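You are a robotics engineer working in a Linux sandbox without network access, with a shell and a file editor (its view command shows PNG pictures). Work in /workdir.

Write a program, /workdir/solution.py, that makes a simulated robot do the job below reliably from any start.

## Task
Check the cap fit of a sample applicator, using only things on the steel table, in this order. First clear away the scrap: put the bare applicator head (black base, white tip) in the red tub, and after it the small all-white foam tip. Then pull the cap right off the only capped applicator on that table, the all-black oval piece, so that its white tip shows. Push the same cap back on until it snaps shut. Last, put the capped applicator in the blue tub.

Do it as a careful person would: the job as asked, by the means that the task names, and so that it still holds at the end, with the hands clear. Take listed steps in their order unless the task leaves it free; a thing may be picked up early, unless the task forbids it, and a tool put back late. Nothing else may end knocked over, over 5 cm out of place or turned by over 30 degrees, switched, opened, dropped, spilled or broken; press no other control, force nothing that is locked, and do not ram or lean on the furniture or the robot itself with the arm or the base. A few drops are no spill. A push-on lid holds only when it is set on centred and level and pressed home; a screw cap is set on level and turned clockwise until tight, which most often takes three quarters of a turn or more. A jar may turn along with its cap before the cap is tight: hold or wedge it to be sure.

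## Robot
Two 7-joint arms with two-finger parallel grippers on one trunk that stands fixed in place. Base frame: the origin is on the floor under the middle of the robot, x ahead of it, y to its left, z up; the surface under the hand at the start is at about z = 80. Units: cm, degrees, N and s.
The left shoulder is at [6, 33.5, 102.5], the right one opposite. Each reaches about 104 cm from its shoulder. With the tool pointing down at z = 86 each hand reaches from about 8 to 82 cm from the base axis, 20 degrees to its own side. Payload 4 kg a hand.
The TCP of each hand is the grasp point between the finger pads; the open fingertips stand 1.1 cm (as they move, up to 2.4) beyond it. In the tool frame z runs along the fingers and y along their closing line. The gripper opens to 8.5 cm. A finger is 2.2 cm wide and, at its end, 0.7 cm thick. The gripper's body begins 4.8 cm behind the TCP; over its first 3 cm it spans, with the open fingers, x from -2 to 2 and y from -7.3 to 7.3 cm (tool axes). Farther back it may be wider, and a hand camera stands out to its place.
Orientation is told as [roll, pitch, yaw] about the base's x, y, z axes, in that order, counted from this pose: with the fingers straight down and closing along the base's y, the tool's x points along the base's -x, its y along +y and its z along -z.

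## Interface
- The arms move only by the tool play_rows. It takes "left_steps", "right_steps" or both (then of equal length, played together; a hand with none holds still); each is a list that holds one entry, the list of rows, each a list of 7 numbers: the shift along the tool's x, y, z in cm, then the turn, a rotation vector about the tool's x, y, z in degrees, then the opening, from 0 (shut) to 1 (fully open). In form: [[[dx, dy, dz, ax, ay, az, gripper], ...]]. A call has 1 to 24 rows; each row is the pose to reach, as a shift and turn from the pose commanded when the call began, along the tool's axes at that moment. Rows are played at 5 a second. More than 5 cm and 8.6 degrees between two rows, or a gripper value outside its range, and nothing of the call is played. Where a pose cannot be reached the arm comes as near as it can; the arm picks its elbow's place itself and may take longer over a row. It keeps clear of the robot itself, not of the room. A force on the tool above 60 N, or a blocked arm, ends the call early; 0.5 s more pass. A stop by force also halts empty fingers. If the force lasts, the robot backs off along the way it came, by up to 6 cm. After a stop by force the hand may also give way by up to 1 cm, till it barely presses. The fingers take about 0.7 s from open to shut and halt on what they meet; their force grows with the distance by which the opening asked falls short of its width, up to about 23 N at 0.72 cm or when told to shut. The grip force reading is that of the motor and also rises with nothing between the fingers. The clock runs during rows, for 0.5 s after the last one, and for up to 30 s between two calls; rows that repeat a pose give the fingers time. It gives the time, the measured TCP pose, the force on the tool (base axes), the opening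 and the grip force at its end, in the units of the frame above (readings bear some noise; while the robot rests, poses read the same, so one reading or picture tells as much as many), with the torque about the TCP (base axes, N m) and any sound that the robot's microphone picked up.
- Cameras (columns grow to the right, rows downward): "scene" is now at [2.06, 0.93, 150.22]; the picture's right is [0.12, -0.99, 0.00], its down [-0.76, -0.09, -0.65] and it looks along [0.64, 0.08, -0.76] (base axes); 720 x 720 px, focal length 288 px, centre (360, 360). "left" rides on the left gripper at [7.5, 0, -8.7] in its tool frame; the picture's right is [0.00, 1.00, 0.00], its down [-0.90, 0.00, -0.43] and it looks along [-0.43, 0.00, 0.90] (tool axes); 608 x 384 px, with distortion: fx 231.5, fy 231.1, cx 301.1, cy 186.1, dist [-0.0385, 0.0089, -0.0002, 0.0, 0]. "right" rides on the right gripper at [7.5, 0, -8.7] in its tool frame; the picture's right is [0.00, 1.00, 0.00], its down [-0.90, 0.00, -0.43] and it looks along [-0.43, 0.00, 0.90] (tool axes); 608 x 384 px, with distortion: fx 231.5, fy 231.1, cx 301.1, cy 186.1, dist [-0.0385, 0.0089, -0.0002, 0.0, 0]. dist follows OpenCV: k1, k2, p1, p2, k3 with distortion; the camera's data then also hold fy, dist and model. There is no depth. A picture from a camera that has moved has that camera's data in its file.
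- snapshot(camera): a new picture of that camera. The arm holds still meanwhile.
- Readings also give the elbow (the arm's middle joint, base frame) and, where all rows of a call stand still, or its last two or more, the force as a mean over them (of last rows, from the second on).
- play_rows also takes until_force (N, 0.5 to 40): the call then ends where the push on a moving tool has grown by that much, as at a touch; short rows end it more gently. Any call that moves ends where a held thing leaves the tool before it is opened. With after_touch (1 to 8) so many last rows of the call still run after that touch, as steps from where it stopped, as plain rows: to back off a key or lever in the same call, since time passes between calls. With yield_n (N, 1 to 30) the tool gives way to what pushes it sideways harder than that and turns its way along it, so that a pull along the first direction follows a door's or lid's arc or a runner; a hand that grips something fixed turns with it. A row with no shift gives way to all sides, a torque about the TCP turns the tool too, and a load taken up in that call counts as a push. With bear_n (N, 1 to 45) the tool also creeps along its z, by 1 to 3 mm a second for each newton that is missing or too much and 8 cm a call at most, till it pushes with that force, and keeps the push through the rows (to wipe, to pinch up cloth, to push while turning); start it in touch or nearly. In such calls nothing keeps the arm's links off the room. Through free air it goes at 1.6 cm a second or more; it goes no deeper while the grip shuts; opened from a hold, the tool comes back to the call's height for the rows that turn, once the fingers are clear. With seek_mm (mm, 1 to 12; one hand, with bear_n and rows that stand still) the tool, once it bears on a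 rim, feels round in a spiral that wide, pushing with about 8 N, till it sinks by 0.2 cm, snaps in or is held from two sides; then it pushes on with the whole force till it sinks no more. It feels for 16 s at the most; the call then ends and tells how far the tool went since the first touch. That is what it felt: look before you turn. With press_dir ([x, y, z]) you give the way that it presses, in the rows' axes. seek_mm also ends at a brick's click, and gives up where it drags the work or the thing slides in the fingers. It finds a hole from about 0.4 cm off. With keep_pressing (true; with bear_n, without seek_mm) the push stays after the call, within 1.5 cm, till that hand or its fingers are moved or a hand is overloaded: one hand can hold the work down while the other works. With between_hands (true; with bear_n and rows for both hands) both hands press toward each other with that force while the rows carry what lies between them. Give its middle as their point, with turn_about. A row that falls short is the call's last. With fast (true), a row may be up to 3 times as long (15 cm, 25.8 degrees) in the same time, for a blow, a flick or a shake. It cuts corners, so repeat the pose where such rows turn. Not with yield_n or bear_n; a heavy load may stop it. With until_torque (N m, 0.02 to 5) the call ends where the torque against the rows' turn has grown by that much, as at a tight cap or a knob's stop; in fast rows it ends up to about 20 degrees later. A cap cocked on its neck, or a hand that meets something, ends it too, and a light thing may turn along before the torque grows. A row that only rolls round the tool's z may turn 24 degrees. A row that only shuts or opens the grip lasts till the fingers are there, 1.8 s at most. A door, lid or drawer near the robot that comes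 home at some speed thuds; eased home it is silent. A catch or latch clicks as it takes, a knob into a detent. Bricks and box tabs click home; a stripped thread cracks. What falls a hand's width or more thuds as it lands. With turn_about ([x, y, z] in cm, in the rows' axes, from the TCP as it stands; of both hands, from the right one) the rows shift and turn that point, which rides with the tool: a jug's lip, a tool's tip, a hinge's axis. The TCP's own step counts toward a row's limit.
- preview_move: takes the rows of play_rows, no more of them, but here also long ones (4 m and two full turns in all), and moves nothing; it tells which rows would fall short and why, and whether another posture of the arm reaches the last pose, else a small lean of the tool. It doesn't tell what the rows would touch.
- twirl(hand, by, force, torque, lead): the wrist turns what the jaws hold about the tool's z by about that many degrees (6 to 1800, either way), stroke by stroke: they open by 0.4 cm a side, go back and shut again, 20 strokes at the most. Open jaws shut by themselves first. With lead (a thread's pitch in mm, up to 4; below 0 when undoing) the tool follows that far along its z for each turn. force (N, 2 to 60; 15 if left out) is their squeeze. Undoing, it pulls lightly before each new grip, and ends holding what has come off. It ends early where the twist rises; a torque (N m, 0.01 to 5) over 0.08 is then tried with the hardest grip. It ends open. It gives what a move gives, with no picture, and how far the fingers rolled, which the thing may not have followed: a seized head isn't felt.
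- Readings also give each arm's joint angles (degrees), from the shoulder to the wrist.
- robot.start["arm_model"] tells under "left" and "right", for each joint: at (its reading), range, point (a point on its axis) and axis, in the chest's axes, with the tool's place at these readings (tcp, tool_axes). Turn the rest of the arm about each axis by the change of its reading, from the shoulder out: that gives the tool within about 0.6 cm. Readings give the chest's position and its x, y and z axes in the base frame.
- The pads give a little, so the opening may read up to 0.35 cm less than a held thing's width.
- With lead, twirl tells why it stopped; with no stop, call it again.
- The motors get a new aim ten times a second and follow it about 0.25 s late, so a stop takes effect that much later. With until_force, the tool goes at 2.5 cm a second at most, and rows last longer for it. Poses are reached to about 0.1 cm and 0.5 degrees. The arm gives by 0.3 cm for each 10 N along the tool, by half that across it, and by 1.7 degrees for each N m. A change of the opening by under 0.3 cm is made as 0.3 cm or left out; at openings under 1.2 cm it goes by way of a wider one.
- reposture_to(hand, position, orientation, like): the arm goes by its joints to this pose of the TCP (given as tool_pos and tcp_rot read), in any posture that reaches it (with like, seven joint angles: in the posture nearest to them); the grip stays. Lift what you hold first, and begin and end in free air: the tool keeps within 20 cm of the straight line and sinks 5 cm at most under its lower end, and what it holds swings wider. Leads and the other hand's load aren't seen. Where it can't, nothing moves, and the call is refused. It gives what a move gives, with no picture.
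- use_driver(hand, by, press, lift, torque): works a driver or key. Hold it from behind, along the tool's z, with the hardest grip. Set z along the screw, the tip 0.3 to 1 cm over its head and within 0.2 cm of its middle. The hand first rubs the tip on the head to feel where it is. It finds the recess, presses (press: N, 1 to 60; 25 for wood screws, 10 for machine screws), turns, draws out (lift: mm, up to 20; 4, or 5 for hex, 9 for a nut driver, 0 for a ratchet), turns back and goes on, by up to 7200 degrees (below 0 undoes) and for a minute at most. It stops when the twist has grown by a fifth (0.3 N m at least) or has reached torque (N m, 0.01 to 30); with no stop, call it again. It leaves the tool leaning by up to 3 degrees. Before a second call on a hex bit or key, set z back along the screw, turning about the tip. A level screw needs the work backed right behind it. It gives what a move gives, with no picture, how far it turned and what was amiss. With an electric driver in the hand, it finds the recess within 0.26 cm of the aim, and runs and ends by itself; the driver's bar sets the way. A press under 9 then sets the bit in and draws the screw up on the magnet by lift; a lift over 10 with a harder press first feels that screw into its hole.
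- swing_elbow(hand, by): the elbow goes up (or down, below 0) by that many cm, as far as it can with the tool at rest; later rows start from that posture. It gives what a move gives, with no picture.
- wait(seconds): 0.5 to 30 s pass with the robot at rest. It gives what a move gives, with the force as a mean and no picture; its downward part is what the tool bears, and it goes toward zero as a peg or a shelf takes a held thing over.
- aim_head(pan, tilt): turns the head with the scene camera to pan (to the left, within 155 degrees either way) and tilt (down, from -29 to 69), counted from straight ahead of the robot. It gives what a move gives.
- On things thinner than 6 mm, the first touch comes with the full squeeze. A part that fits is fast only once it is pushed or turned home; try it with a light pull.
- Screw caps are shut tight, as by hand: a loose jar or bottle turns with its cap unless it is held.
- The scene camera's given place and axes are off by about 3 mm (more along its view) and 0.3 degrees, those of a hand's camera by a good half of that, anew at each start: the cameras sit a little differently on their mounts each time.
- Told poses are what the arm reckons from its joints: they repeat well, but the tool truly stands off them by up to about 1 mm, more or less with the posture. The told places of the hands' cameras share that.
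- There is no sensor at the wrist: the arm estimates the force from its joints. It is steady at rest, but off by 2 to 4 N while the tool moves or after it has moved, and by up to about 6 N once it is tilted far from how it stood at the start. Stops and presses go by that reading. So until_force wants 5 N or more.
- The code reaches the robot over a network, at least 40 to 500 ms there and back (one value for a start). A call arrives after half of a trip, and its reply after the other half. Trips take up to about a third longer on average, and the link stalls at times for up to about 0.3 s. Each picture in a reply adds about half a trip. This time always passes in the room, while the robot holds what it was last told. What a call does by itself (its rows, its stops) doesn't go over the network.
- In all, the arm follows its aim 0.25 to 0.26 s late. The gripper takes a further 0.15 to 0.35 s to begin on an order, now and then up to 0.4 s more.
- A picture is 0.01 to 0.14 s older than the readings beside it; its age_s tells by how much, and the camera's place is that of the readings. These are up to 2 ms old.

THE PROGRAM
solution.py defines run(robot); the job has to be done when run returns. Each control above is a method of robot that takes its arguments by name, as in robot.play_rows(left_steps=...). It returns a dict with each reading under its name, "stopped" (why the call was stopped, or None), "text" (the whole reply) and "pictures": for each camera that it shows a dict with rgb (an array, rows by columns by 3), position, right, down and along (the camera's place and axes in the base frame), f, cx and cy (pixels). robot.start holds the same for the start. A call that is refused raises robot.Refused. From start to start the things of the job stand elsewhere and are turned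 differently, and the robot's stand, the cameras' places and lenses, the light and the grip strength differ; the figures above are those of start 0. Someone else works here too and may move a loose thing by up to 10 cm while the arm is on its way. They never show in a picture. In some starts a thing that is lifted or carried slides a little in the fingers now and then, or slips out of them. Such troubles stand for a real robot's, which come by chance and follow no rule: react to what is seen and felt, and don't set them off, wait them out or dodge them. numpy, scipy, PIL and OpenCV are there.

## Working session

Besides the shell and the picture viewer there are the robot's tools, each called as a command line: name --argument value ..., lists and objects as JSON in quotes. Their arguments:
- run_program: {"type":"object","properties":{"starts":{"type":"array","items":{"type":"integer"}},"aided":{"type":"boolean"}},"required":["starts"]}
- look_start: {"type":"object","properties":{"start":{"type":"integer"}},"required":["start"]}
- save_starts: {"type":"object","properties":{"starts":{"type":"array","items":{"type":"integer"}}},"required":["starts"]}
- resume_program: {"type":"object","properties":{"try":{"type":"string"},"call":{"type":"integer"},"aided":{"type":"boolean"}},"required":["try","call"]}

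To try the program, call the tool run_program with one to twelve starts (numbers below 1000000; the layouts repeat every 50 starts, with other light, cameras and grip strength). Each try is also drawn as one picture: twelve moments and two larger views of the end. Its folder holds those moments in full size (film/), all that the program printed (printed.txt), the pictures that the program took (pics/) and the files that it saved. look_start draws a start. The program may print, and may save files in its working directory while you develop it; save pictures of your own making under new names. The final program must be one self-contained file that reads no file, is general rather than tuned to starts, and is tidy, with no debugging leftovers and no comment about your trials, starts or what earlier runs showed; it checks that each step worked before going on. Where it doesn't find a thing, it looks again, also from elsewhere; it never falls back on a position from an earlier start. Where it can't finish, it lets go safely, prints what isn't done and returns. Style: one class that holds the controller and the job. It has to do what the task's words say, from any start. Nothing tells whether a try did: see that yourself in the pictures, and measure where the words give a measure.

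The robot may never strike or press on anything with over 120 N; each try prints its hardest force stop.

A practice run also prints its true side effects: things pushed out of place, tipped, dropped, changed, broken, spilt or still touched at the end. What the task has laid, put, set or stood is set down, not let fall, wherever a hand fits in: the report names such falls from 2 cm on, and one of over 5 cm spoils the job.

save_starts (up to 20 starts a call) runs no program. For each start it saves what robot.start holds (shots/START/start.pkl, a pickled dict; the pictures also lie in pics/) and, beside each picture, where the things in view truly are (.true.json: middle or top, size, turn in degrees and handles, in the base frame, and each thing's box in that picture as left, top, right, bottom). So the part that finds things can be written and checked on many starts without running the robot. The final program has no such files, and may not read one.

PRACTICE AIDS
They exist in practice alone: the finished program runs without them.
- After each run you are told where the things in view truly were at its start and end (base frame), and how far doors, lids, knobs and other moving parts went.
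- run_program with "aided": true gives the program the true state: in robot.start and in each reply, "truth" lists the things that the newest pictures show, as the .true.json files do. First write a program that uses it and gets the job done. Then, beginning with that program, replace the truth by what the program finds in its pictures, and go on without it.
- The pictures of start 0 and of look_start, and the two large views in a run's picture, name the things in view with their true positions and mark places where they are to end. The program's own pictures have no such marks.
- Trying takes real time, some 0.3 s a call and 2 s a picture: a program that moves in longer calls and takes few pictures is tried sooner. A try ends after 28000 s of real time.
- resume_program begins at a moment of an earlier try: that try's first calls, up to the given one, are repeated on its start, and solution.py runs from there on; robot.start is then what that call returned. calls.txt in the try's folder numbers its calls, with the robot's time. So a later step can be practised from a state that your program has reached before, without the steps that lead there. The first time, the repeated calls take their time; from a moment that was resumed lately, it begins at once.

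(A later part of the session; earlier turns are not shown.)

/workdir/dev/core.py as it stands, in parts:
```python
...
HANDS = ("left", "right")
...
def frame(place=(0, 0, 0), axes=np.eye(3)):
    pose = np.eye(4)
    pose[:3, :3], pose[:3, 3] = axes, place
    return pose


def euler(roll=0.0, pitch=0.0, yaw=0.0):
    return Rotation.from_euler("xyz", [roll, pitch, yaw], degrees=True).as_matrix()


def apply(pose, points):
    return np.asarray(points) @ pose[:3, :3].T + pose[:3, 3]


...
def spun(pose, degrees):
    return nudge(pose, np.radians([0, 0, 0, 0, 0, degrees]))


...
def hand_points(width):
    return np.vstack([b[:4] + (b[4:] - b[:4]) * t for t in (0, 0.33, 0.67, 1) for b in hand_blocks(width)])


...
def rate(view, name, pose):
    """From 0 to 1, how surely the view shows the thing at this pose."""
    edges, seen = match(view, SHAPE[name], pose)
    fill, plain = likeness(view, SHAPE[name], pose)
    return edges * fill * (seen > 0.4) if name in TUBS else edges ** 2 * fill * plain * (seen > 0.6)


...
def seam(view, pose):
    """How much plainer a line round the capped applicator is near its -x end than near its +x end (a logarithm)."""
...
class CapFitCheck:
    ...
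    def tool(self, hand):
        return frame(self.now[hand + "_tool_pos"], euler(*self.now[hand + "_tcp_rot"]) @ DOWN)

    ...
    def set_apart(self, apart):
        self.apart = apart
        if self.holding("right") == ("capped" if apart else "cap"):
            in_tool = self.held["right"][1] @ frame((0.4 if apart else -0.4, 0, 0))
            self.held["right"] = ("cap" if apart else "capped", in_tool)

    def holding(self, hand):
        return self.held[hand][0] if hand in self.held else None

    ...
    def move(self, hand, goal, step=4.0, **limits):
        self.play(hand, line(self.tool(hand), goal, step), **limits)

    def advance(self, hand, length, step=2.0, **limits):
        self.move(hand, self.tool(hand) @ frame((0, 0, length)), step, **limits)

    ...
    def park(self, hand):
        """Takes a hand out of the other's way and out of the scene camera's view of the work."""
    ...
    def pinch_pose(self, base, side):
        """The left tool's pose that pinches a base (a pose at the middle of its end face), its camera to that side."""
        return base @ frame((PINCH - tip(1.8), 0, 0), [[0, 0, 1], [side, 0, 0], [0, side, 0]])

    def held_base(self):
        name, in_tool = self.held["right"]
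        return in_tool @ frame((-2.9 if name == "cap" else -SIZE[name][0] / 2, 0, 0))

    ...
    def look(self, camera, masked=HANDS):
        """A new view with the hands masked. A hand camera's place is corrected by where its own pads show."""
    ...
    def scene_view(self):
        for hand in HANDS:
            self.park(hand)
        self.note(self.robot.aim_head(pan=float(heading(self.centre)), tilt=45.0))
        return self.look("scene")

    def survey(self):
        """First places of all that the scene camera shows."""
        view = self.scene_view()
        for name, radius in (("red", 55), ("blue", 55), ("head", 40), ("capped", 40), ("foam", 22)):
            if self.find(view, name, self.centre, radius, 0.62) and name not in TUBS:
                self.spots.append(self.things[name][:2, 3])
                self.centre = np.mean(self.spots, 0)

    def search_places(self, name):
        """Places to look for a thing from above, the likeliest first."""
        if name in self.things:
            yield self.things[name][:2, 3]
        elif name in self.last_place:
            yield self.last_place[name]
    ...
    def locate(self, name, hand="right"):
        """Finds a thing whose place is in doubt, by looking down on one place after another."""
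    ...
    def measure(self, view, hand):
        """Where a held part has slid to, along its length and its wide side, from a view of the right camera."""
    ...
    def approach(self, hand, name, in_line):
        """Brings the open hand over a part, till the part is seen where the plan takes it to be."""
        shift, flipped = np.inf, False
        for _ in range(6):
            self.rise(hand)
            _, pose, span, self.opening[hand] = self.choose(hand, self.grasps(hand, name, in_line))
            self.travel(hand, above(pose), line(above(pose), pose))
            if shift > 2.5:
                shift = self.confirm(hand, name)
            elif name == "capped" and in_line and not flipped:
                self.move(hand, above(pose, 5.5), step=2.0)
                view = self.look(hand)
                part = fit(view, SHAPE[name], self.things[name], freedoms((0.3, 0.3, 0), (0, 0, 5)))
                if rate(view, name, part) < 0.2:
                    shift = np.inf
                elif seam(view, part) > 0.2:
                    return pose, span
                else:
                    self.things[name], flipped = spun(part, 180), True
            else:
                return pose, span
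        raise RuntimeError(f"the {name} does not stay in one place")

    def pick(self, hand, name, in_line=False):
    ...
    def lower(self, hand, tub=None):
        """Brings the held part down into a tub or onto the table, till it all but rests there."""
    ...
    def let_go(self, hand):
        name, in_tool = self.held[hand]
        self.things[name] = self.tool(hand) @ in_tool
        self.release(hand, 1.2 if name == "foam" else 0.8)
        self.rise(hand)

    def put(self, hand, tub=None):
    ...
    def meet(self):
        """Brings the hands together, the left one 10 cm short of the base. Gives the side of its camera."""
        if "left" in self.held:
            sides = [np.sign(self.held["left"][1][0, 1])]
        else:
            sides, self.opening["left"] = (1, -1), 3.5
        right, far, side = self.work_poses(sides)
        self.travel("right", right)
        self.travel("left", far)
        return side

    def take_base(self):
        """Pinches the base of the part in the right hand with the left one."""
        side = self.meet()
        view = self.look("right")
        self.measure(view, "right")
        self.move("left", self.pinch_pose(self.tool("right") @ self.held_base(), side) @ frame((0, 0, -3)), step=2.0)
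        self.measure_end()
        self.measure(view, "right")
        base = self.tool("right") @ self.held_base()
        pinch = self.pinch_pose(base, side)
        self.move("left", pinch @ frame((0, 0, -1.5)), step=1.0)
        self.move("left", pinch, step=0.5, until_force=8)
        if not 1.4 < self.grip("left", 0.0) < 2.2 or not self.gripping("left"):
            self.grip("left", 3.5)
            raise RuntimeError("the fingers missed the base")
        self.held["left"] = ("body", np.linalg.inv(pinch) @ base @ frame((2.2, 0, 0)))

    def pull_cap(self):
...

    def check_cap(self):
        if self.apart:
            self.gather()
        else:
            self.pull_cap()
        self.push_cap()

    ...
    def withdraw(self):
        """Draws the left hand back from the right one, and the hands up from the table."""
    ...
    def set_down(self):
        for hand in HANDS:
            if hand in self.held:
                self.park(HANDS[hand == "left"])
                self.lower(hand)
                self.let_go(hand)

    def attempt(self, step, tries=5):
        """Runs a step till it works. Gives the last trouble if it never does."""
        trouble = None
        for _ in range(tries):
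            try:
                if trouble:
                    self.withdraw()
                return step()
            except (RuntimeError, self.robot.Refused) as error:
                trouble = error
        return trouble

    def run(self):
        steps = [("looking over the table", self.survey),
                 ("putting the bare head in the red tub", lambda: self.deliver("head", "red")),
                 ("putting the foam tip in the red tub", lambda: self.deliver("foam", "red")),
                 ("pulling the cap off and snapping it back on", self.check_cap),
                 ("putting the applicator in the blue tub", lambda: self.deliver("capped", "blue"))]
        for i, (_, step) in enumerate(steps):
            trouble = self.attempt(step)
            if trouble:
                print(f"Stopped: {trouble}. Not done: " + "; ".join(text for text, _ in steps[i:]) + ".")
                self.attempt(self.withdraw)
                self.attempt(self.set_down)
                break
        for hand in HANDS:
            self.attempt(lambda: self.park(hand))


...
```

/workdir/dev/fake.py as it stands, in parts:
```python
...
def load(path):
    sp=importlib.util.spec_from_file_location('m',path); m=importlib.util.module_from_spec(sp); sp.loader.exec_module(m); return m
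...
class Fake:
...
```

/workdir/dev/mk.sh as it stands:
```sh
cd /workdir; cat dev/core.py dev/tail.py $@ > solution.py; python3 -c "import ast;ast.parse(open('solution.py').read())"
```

View /workdir/view/a.png

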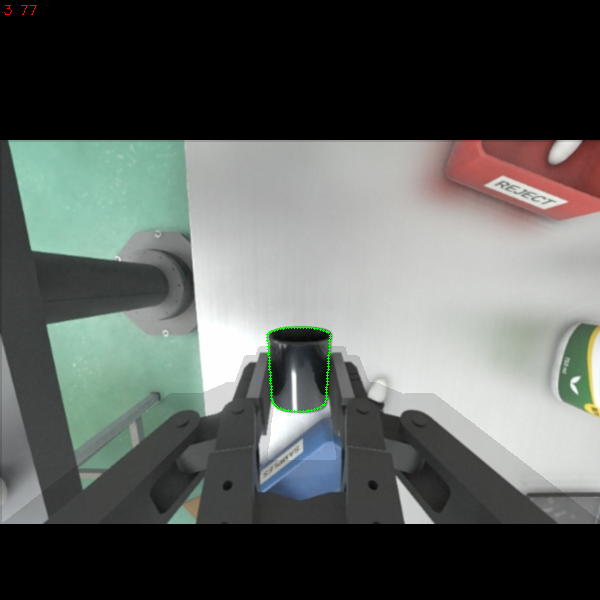

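```bash
cd /workdir && python3 - <<'EOF'
s=open('dev/core.py').read()
def rep(a,b):
    global s
    assert s.count(a)==1,(s.count(a),a)
    s=s.replace(a,b)
rep('''        shift, flipped = np.inf, False
        for _ in range(6):''','''        shift, flips = np.inf, 0
        for _ in range(8):''')
rep('''            elif name == "capped" and in_line and not flipped:
''','''            elif name == "capped" and in_line:  # the seam tells which end is the base
''')
rep('''                if rate(view, name, part) < 0.2:
                    shift = np.inf
                elif seam(view, part) > 0.2:
                    return pose, span
                else:
                    self.things[name], flipped = spun(part, 180), True
''','''                if rate(view, name, part) > 0.2:
                    if seam(view, part) > 0.2 - 0.7 * flips:
                        return pose, span
                    self.things[name], flips = spun(self.things[name], 180), flips + 1
                shift = np.inf
''')
rep('''        self.apart = apart
        if self.holding("right") == ("capped" if apart else "cap"):
            in_tool = self.held["right"][1] @ frame((0.4 if apart else -0.4, 0, 0))
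            self.held["right"] = ("cap" if apart else "capped", in_tool)
''','''        self.apart = apart
        for hand, part, offset in (("left", "body", -0.3), ("right", "cap", 0.4)):
            if self.holding(hand) == ("capped" if apart else part):
                in_tool = self.held[hand][1] @ frame((offset if apart else -offset, 0, 0))
                self.held[hand] = (part if apart else "capped", in_tool)
''')
rep('''        base = self.tool("right") @ self.held_base()
        pinch = self.pinch_pose(base, side)
        self.move("left", pinch @ frame((0, 0, -1.5)), step=1.0)''','''        name, part = self.holding("right"), self.tool("right") @ self.held["right"][1]
        pinch = self.pinch_pose(self.tool("right") @ self.held_base(), side)
        self.move("left", pinch @ frame((0, 0, -1.5)), step=1.0)''')
rep('''        self.held["left"] = ("body", np.linalg.inv(pinch) @ base @ frame((2.2, 0, 0)))
''','''        self.held["left"] = (name, np.linalg.inv(pinch) @ part)
''')
rep('''        if "left" in self.held:
            self.held["left"] = ("capped", self.held["left"][1] @ frame((0.3, 0, 0)))
            self.put("left")
        if "right" not in self.held:
            self.pick("right", "capped", in_line=True)
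        self.take_base()
        self.advance("left", -1.5, step=0.3)
        self.advance("left", -4.0, step=1.0)
        self.measure(self.look("right"), "left")  # finds the body only if its white tip shows
        self.set_apart(True)
''','''        if "left" in self.held:
            self.put("left")
        if "right" not in self.held:
            self.pick("right", "capped", in_line=True)
        self.take_base()
        self.advance("left", -1.5, step=0.3)
        self.advance("left", -4.0, step=1.0)
        self.set_apart(True)  # both hands still hold their ends
        self.measure(self.look("right"), "left")  # finds the body only if its white tip shows
''')
rep('''    def check_cap(self):
''','''    def check_cap(self):
        if "blue" not in self.things:
            self.locate("blue")
''')
rep('''        for hand in HANDS:
            if hand in self.held:
                self.park(HANDS[hand == "left"])
                self.lower(hand)
                self.let_go(hand)

    def attempt(self, step, tries=5):
        """Runs a step till it works. Gives the last trouble if it never does."""
        trouble = None
        for _ in range(tries):
            try:
                if trouble:
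                    self.withdraw()
                return step()
            except (RuntimeError, self.robot.Refused) as error:
                trouble = error
        return trouble
''','''        for hand in list(self.held):
            self.put(hand)

    def attempt(self, step, tries=7):
        """Runs a step till it works, with new grips where the old ones fail twice. Gives the trouble that remains."""
        trouble, stuck = None, False
        for _ in range(tries):
            before = [self.holding(hand) for hand in HANDS]
            try:
                if trouble:
                    self.withdraw()
                if stuck:
                    self.set_down()
                return step()
            except (RuntimeError, self.robot.Refused) as error:
                stuck = trouble and not stuck and before == [self.holding(hand) for hand in HANDS]
                trouble = error
        return trouble
''')
rep('''                self.attempt(self.withdraw)
                self.attempt(self.set_down)
''','''                self.attempt(self.withdraw)
                self.attempt(self.set_down)
''')
open('dev/core.py','w').write(s)
s=open('dev/tail.py').read()
s=s.replace("def attempt(self, step, tries=5)","def attempt(self, step, tries=7)")
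open('dev/tail.py','w').write(s)
EOF
python3 dev/mkfault.py "{7:[('right','head','lower>travel',0.9),('right','foam','pick>rise',0.7),('right','capped','pull_cap>advance',0),('right','capped','lower>travel',0.95)], 11:[('right','foam','lower>travel',0.95),('left','body','push_cap',0,'right')], 12:[('right','head','pick>rise',0.8),'reverse capped',('left','capped','pull_cap>advance',0),('right','cap','push_cap',0)], 9:[('right','head','lower>travel',0.97),('right','foam','lower>travel',0.97),('right','capped','lower>travel',0.7)]}" && sh dev/mk.sh dev/fault.py
```

```text
(no output)
```

run_program --starts '[7,11,12,9]' --aided true

```text
start 7: the program ran to its end; ended at 228 s after 123 calls; force stops 0; side effects: none; picture: runs/019_start7/film.png
truly, at the start (base frame, cm): applicator head middle [54.3, -33.3, 80.7], turned -45.0 degrees; reject tub middle [66.5, -49.6, 82.5], turned 65.0 degrees; spare white tip middle [53.7, -42.4, 80.6], turned -45.0 degrees; capped applicator middle [40.2, -47.5, 80.9], turned -45.0 degrees; sample tub middle [34.2, -62.0, 82.5], turned 162.0 degrees; black cap middle [39.7, -48.0, 80.9], turned -45.0 degrees; spray bottle middle [64.8, -69.0, 93.5], turned -135.0 degrees; ink pad middle [48.1, -90.5, 80.8], turned -45.0 degrees
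truly, at the end (base frame, cm): applicator head middle [64.8, -52.8, 81.1], turned -27.0 degrees; reject tub middle [66.3, -49.7, 82.5], turned 64.0 degrees; spare white tip middle [67.9, -48.1, 81.0], turned 76.0 degrees; capped applicator middle [34.1, -62.4, 81.3], turned -14.0 degrees; sample tub middle [34.2, -62.0, 82.5], turned 162.0 degrees; black cap middle [34.3, -61.7, 81.3], turned -14.0 degrees; empty tray middle [12.5, -87.4, 80.7], turned -135.0 degrees; spray bottle trigger middle [67.4, -66.4, 102.5], turned to -0.0 degrees (shut 0.0, open 20.0); ink pad middle [48.1, -90.5, 80.8], turned -45.0 degrees; spray bottle middle [64.8, -69.0, 93.5], turned -135.0 degrees
truly, parts that move: inspection lamp switch slides from 0 (shut) to 2 (open) mm: -0 at the start, -0 to -0 on the way, -0 at the end; spray bottle trigger turns from 0 (shut) to 20 (open) degrees: -0 at the start, -0 to -0 on the way, -0 at the end
faults [('right', 'head', 'lower>travel', 0.9), ('right', 'foam', 'pick>rise', 0.7), ('right', 'capped', 'pull_cap>advance', 0), ('right', 'capped', 'lower>travel', 0.95)]
28.0 FAULT drop head
30.5 TROUBLE the head slipped out of the right hand #12
76.8 FAULT drop foam
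79.5 TROUBLE the foam slipped out of the right hand #37
150.2 FAULT drop capped
187.6 FAULT drop capped
190.1 TROUBLE the capped slipped out of the right hand #99
197.6      sight capped ([33.6, -64.0, 81.3], -110, 'up', [0.0, 0.0, 1.0]) ratings [0.96, 0.07, 0.05] err 0.81 #103
225.6      sight capped ([34.1, -62.0, 81.3], -105, 'up', [0.0, 0.0, 1.0]) ratings [0.99, 0.06, 0.05] err 0.74 #118
calls 119 pics 27 cpu 52 apart False seam [3.12]

start 11: the program ran to its end; ended at 298 s after 150 calls; force stops 0; side effects: none; picture: runs/019_start11/film.png
truly, at the start (base frame, cm): applicator head middle [54.3, -33.4, 80.7], turned -45.0 degrees; reject tub middle [68.5, -43.5, 82.5], turned -132.0 degrees; spare white tip middle [53.7, -42.4, 80.6], turned -45.0 degrees; capped applicator middle [40.2, -47.5, 80.9], turned -45.0 degrees; sample tub middle [49.7, -58.2, 82.5], turned 136.0 degrees; black cap middle [39.7, -48.0, 80.9], turned -45.0 degrees; spray bottle middle [64.8, -69.0, 93.5], turned -135.0 degrees
truly, at the end (base frame, cm): applicator head middle [67.0, -46.2, 81.1], turned 0.0 degrees; reject tub middle [68.5, -43.5, 82.5], turned -132.0 degrees; capped applicator middle [50.1, -58.1, 81.3], turned -45.0 degrees; sample tub middle [49.7, -58.2, 82.5], turned 136.0 degrees; empty tray middle [12.4, -87.4, 80.7], turned -135.0 degrees; black cap middle [49.6, -58.6, 81.3], turned -45.0 degrees; ink pad middle [48.1, -90.5, 80.8], turned -45.0 degrees; spray bottle trigger middle [67.4, -66.4, 102.5], turned to -0.0 degrees (shut 0.0, open 20.0)
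truly, parts that move: spray bottle trigger turns from 0 (shut) to 20 (open) degrees: -0 at the start, -0 to -0 on the way, -0 at the end; inspection lamp switch slides from 0 (shut) to 2 (open) mm: -0 at the start, -0 to -0 on the way, -0 at the end
faults [('right', 'foam', 'lower>travel', 0.95), ('left', 'body', 'push_cap', 0, 'right')]
60.7 FAULT drop foam
63.3 TROUBLE the foam slipped out of the right hand #27
130.1 FAULT drop body
133.0 FAULT drop cap
135.6 TROUBLE the cap slipped out of the right hand #66
calls 147 pics 31 cpu 55 apart False seam [2.56]

start 12: the program ran to its end; ended at 227 s after 126 calls; force stops 0; side effects: none; picture: runs/019_start12/film.png
truly, at the start (base frame, cm): applicator head middle [57.0, 14.8, 80.7], turned 0.0 degrees; reject tub middle [81.8, 19.8, 82.5], turned -9.0 degrees; spare white tip middle [63.0, 8.0, 80.6], turned 0.0 degrees; capped applicator middle [57.0, -5.2, 80.9], turned 0.0 degrees; sample tub middle [60.4, -19.7, 82.5], turned 20.0 degrees; black cap middle [57.0, -5.9, 80.9], turned 0.0 degrees
truly, at the end (base frame, cm): applicator head middle [86.2, 19.9, 81.1], turned 64.0 degrees; reject tub middle [81.8, 19.8, 82.5], turned -9.0 degrees; spare white tip middle [83.0, 22.1, 81.0], turned -85.0 degrees; capped applicator middle [60.3, -19.2, 81.3], turned 15.0 degrees; sample tub middle [60.4, -19.7, 82.5], turned 19.0 degrees; empty tray middle [65.6, -53.0, 80.7], turned -90.0 degrees; black cap middle [60.5, -19.9, 81.3], turned -165.0 degrees
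truly, parts that move: spray bottle trigger turns from 0 (shut) to 20 (open) degrees: -0 at the start, -0 to -0 on the way, -0 at the end; inspection lamp switch slides from 0 (shut) to 2 (open) mm: -0 at the start, -0 to -0 on the way, -0 at the end
faults [('right', 'head', 'pick>rise', 0.8), 'reverse capped', ('left', 'capped', 'pull_cap>advance', 0), ('right', 'cap', 'push_cap', 0)]
26.9 FAULT drop head
29.5 TROUBLE the head slipped out of the right hand #12
107.0 FAULT reverse capped
145.7 FAULT drop capped
151.2 FAULT drop cap
154.0 TROUBLE the cap slipped out of the right hand #79
calls 123 pics 27 cpu 33 apart False seam [-2.08, 2.21]

start 9: the program ran to its end; ended at 238 s after 124 calls; force stops 0; side effects: none; picture: runs/019_start9/film.png
truly, at the start (base frame, cm): applicator head middle [67.0, 4.8, 80.7], turned 0.0 degrees; reject tub middle [93.5, 8.7, 82.5], turned -89.0 degrees; spare white tip middle [73.0, -2.0, 80.6], turned 0.0 degrees; capped applicator middle [67.0, -15.2, 80.9], turned 0.0 degrees; sample tub middle [84.9, -24.8, 82.5], turned -64.0 degrees; black cap middle [67.0, -15.9, 80.9], turned 0.0 degrees
truly, at the end (base frame, cm): reject tub middle [93.5, 8.3, 82.5], turned -88.0 degrees; capped applicator middle [85.9, -25.5, 81.3], turned 15.0 degrees; sample tub middle [84.9, -24.8, 82.5], turned -64.0 degrees
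truly, parts that move: inspection lamp switch slides from 0 (shut) to 2 (open) mm: -0 at the start, -0 to -0 on the way, -0 at the end; spray bottle trigger turns from 0 (shut) to 20 (open) degrees: -0 at the start, -0 to -0 on the way, -0 at the end
faults [('right', 'head', 'lower>travel', 0.97), ('right', 'foam', 'lower>travel', 0.97), ('right', 'capped', 'lower>travel', 0.7)]
26.2 FAULT drop head
29.0 TROUBLE the head slipped out of the right hand #12
43.6 TROUBLE the left hand did not get to its place #18
92.3 FAULT drop foam
95.3 TROUBLE the foam slipped out of the right hand #42
192.5 FAULT drop capped
195.3 TROUBLE the capped slipped out of the right hand #102
204.3      sight capped ([78.2, -14.7, 80.9], -90, 'up', [0.0, 0.0, 1.0]) ratings [0.77, 0.08, 0.01] err 0.74 #107
231.3      sight capped ([85.8, -25.2, 81.3], -75, 'up', [0.0, 0.0, 1.0]) ratings [1.0, 0.05, 0.04] err 0.77 #120
calls 121 pics 27 cpu 29 apart False seam [2.12]
```

```bash
cd /workdir && cut -c1-230 runs/019_start9/trace.txt | grep -v -E "sight (blue)" | sed -n '/FAULT drop head/,$p' | sed -n 1,84p
```

```text
FAULT drop head
12 29.0 put>lower>travel>fail>grip r [84.4, 6.5, 90.5] [0.0, 47.0, -144.0] w 0.0 g 24.8 F 3.3  head@r[-7.6, -7.1, 6.2]  
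TROUBLE the head slipped out of the right hand #12
13 30.4 withdraw>grip r [84.4, 6.5, 90.5] [0.0, 47.0, -144.0] w 3.47 g 0.0 F 3.4   
14 32.2 locate>travel r [77.0, 2.2, 94.8] [0.0, 30.0, -150.0] w 8.51 g 0.0 F 2.7   
15   look right locate>glance
     sight red ([93.1, 8.8, 82.5], -88, 'up', [0.0, 0.0, 1.0]) ratings [0.84, 0.84, 0.02] err 0.37 #15
     sight head ([79.7, 12.0, 80.7], -71, 'up', [-0.2, 0.0, 1.0]) ratings [0.99, 0.25, 0.09] err 0.1 #15
16 39.1 pick>pick>park>travel r [38.4, -48.9, 93.4] [-0.0, 0.0, 180.0] w 8.51 g 0.1 F 2.9   
17 40.5 pick>pick>park>travel r [38.4, -48.8, 106.8] [-0.0, 0.0, 180.0] w 8.51 g 0.0 F 2.6   
18 43.6 pick>pick>approach>travel l [70.1, 22.0, 94.3] [0.0, 15.0, 95.0] w 4.64 g 0.0 F 3.7   stopped in row 12 (left hand): the arm was blocked (hand on something 
TROUBLE the left hand did not get to its place #18
19 47.6 pick>pick>approach>travel l [77.1, 11.2, 90.5] [0.0, 20.0, -162.0] w 5.92 g 0.1 F 2.8   
20   look left pick>pick>approach>confirm>glance
     sight red ([93.1, 8.7, 82.5], -88, 'up', [0.0, 0.0, 1.0]) ratings [0.76, 0.01, 0.0] err 0.41 #20
     sight head ([79.8, 11.9, 80.7], -73, 'up', [-0.2, 0.0, 1.0]) ratings [0.77, 0.13, 0.09] err 0.05 #20
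21 50.4 pick>pick>approach>travel l [77.0, 11.0, 90.5] [0.0, 20.0, -163.0] w 5.92 g 0.0 F 1.3   
22 54.4 pick>pick l [79.9, 11.9, 82.5] [0.0, 20.0, -163.0] w 5.92 g 0.0 F 1.3   
23 56.3 pick>pick>grip l [79.9, 12.0, 82.5] [0.0, 20.0, -163.0] w 4.48 g 34.0 F 1.3   
24 58.0 pick>pick>rise l [77.1, 11.1, 90.5] [0.0, 20.0, -163.0] w 4.48 g 33.5 F 2.8  head@l[-0.7, 0.1, 1.6]  
25 60.1 put>lower>travel l [85.7, 9.7, 90.5] [-1.0, 40.0, 180.0] w 4.48 g 34.1 F 2.0  head@l[-0.7, 0.1, 1.6]  
26   look left put>lower>confirm>glance
     sight red ([93.5, 8.8, 82.5], -89, 'up', [0.0, 0.0, 1.0]) ratings [1.0, 0.02] err 0.09 #26
27 61.7 put>lower>travel l [86.0, 9.7, 90.4] [0.0, 40.0, -180.0] w 4.48 g 33.8 F 1.4  head@l[-0.7, 0.1, 1.6]  
28 63.2 put>lower l [92.2, 9.8, 88.8] [-0.0, 40.0, 180.0] w 4.48 g 33.8 F 2.6  head@l[-0.7, 0.1, 1.6]  
29 66.0 put>lower l [92.2, 9.7, 83.2] [-0.0, 40.0, 180.0] w 4.48 g 33.7 F 3.1  head@l[-0.7, 0.0, 1.6]  
30   look left put>lower>inside
31 67.5 put>let_go>release>grip l [92.2, 9.8, 83.2] [0.0, 40.0, -180.0] w 5.36 g 0.0 F 3.1   
32 69.2 put>let_go>rise l [86.2, 9.8, 90.5] [0.0, 40.0, -180.0] w 5.36 g 0.0 F 1.9   
33   look left put>glance
     sight red ([93.4, 8.7, 82.5], -89, 'up', [0.0, 0.0, 1.0]) ratings [0.95, 0.95, 0.06] err 0.11 #33
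     sight head ([93.0, 9.6, 81.1], -90, 'up', [-0.2, 0.0, 1.0]) ratings [0.97, 0.19, 0.16] err 0.02 #33
34 76.1 pick>pick>park>travel l [40.1, 45.5, 107.1] [-0.0, 0.0, 180.0] w 5.36 g 0.2 F 1.0   
35 80.0 pick>pick>approach>travel r [72.9, -4.7, 90.4] [0.0, 20.0, -97.0] w 3.6 g 0.1 F 1.2   
36   look right pick>pick>approach>confirm>glance
     sight red None ratings [0.08, 0.06, 0.0] err None #36
     sight foam ([73.0, -2.1, 80.6], -90, 'up', [-0.1, 0.0, 1.0]) ratings [1.0, 0.19, 0.13] err 0.09 #36
37 82.2 pick>pick>approach>travel r [72.9, -6.6, 90.5] [0.0, 30.0, -90.0] w 3.6 g 0.0 F 2.4   
38 86.4 pick>pick r [73.0, -2.1, 82.7] [-0.0, 30.0, -90.0] w 3.6 g 0.1 F 1.2   
39 87.6 pick>pick>grip r [73.0, -2.1, 82.7] [-0.0, 30.0, -90.0] w 1.64 g 9.2 F 1.1   
40 89.2 pick>pick>rise r [73.0, -6.6, 90.5] [-0.0, 30.0, -90.0] w 1.64 g 9.1 F 3.0  foam@r[-1.0, -0.0, 1.9]  
41 92.3 put>lower>travel r [84.5, 3.7, 90.4] [-0.0, 48.0, -159.0] w 1.64 g 8.6 F 1.9  foam@r[-1.0, 0.1, 1.9]  
FAULT drop foam
42 95.3 put>lower>travel>fail>grip r [84.5, 3.7, 90.4] [0.0, 48.0, -159.0] w 1.24 g 0.0 F 1.9  foam@r[-5.7, -0.3, 8.4]  
TROUBLE the foam slipped out of the right hand #42
43 96.7 withdraw>grip r [84.5, 3.7, 90.4] [0.0, 48.0, -159.0] w 3.56 g 0.0 F 1.9   
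44 98.7 locate>travel r [77.8, -0.4, 94.8] [0.0, 30.0, -150.0] w 8.48 g 0.0 F 0.6   
45   look right locate>glance
     sight red ([93.1, 8.7, 82.5], -87, 'up', [0.0, 0.0, 1.0]) ratings [0.76, 0.76, 0.28] err 0.4 #45
     sight foam ([86.5, 4.9, 80.6], -176, 'up', [-0.1, 0.0, 1.0]) ratings [0.98, 0.36, 0.27] err 0.23 #45
46 102.9 pick>pick>approach>travel r [79.4, 4.5, 90.4] [-0.0, 40.0, -176.0] w 3.64 g 0.0 F 3.7   
47   look right pick>pick>approach>confirm>glance
     sight red ([93.1, 8.8, 82.5], -89, 'up', [0.0, 0.0, 1.0]) ratings [0.82, 0.82, 0.09] err 0.38 #47
     sight foam ([86.4, 4.9, 80.6], -176, 'up', [-0.1, 0.0, 1.0]) ratings [0.97, 0.14, 0.12] err 0.28 #47
48 105.0 pick>pick>approach>travel r [79.4, 4.4, 90.6] [-0.0, 40.0, -176.0] w 3.64 g 0.0 F 3.1   
49 110.5 pick>pick r [86.1, 4.8, 82.6] [0.0, 40.0, -176.0] w 3.64 g 0.1 F 3.8   
50 111.8 pick>pick>grip r [86.1, 4.9, 82.6] [0.0, 40.0, -176.0] w 1.64 g 10.2 F 3.7   
51 113.7 pick>pick>rise r [79.5, 4.4, 90.5] [0.0, 40.0, -175.0] w 1.64 g 9.6 F 0.1  foam@r[-0.9, 0.0, 2.0]  
52 115.1 put>lower>travel r [85.1, 5.8, 90.6] [0.0, 50.0, -165.0] w 1.64 g 9.9 F 3.7  foam@r[-0.9, 0.0, 2.0]  
53   look right put>lower>confirm>glance
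     sight red ([93.5, 8.7, 82.5], -88, 'up', [0.0, 0.0, 1.0]) ratings [0.9, 0.9, 0.9] err 0.07 #53
54 116.9 put>lower>travel r [85.7, 4.4, 90.5] [0.0, 50.0, -165.0] w 1.64 g 10.1 F 1.9  foam@r[-0.9, -0.0, 2.0]  
55 118.5 put>lower r [92.9, 6.4, 89.6] [0.0, 50.0, -165.0] w 1.64 g 9.9 F 1.8  foam@r[-0.9, 0.1, 1.9]  
56 122.0 put>lower r [92.9, 6.5, 84.1] [0.0, 50.0, -165.0] w 1.64 g 10.5 F 2.6  foam@r[-0.9, 0.0, 1.9]  
57   look right put>lower>inside
58 123.4 put>let_go>release>grip r [92.9, 6.4, 84.2] [-0.0, 50.0, -165.0] w 2.84 g 0.0 F 3.9   
59 125.2 put>let_go>rise r [85.6, 4.5, 90.4] [-0.0, 50.0, -165.0] w 2.84 g 0.0 F 3.8   
60   look right put>glance
     sight red ([93.5, 8.3, 82.5], -88, 'up', [0.0, 0.0, 1.0]) ratings [0.83, 0.82, 0.82] err 0.01 #60
     sight foam ([94.0, 6.3, 81.0], -162, 'up', [-0.1, 0.0, 1.0]) ratings [0.98, 0.18, 0.17] err 0.09 #60
61 130.0 pull_cap>pick>pick>approach>travel r [67.0, -16.4, 90.6] [0.0, 0.0, -93.0] w 4.64 g 0.0 F 1.2   
62   look right pull_cap>pick>pick>approach>confirm>glance
     sight capped ([67.1, -15.5, 80.9], -89, 'up', [0.0, 0.0, 1.0]) ratings [0.86, 0.0, 0.0] err 0.08 #62
63 131.4 pull_cap>pick>pick>approach>travel r [67.0, -16.2, 90.4] [0.0, -0.0, -90.0] w 4.64 g 0.0 F 2.2   
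64 132.7 pull_cap>pick>pick>approach r [67.1, -16.3, 85.5] [0.0, 0.0, -90.0] w 4.64 g 0.1 F 2.3   
65   look right pull_cap>pick>pick>approach
66 135.0 pull_cap>pick>pick r [67.0, -16.2, 82.4] [0.0, 0.0, -89.0] w 4.64 g 0.1 F 2.5   
67 136.9 pull_cap>pick>pick>grip r [67.0, -16.2, 82.4] [-0.0, 0.0, -89.0] w 3.08 g 33.8 F 2.1   
68 138.5 pull_cap>pick>pick>rise r [67.0, -16.3, 90.5] [-0.0, 0.0, -89.0] w 3.08 g 34.0 F 2.4  capped@r[0.7, -0.0, 1.4]  
69 141.7 pull_cap>take_base>meet>travel r [69.1, -1.9, 89.7] [25.0, 3.0, -45.0] w 3.08 g 33.6 F 2.0  capped@r[0.7, -0.0, 1.5]  
70 146.5 pull_cap>take_base>meet>travel l [40.1, 45.4, 93.5] [0.0, -0.0, -47.0] w 3.56 g 0.2 F 2.0  capped@r[0.7, -0.0, 1.5]  
71 151.1 pull_cap>take_base>meet>travel l [54.8, 16.7, 92.4] [-69.0, -20.0, 26.0] w 3.56 g 0.0 F 2.8  capped@r[0.7, -0.0, 1.4]  
72 152.7 pull_cap>take_base>meet>travel l [58.6, 9.3, 92.2] [-87.0, -25.0, 44.0] w 3.56 g 0.1 F 2.2  capped@r[0.7, -0.0, 1.5]  
73   look right pull_cap>take_base
```

View /workdir/runs/019_start9/film.png

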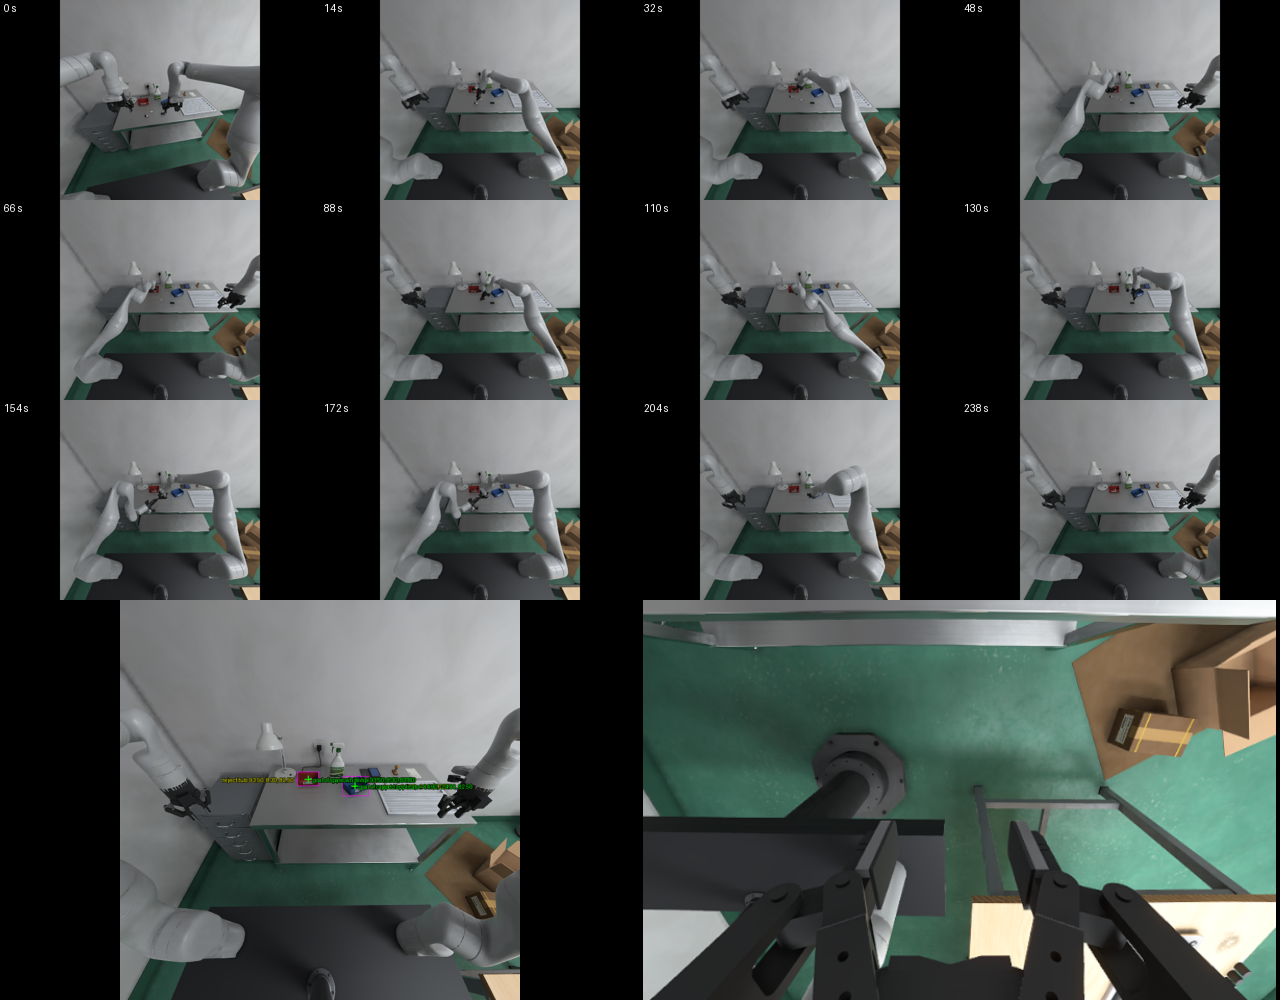

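```bash
cd /workdir && grep -n "^18 " runs/019_start9/calls.txt; ls runs/019_start9; cat > /tmp/t9.py <<'EOF'
import sys; sys.path.insert(0,'/workdir/dev')
from fake import *
m=load('/workdir/dev/core.py'); f=Fake(m,9)
pose=m.frame((70.1,22,94.3),m.euler(0,15,95)@m.DOWN)
P=m.apply(np.linalg.inv(f.room),m.apply(pose,m.hand_points(4.6)))
def cyl(c,R,z0,z1):
    a=np.linalg.norm(P[:,:2]-c,axis=1)-R; b=np.maximum(z0-P[:,2],P[:,2]-z1)
    d=(np.hypot(np.maximum(a,0),np.maximum(b,0))+np.minimum(np.maximum(a,b),0)); return d.min(),m.hand_points(4.6)[d.argmin()]
print(cyl((71.5,32),8.5,105,116),cyl((71.5,32),5,116,126), m.apply(f.room,(71.5,32,105)))
EOF
python3 /tmp/t9.py; cat runs/*/printed.txt runs/*/trace.txt | grep -o "the arm was blocked.*" | sort | uniq -c
```

```text
18:18 40.5 s play_rows
calls.txt
film
film.png
log.pkl
pics
printed.txt
solution.py
trace.txt
(np.float64(-0.35586855071665724), array([ -4.6,  -4.6, -13. ])) (np.float64(2.301274785223013), array([  4.6 ,  -4.6 , -27.72])) [ 81.5  27.  105. ]
      1 the arm was blocked (forearm on something outside); the commanded pose is now the measured one
      1 the arm was blocked (hand on something 
```

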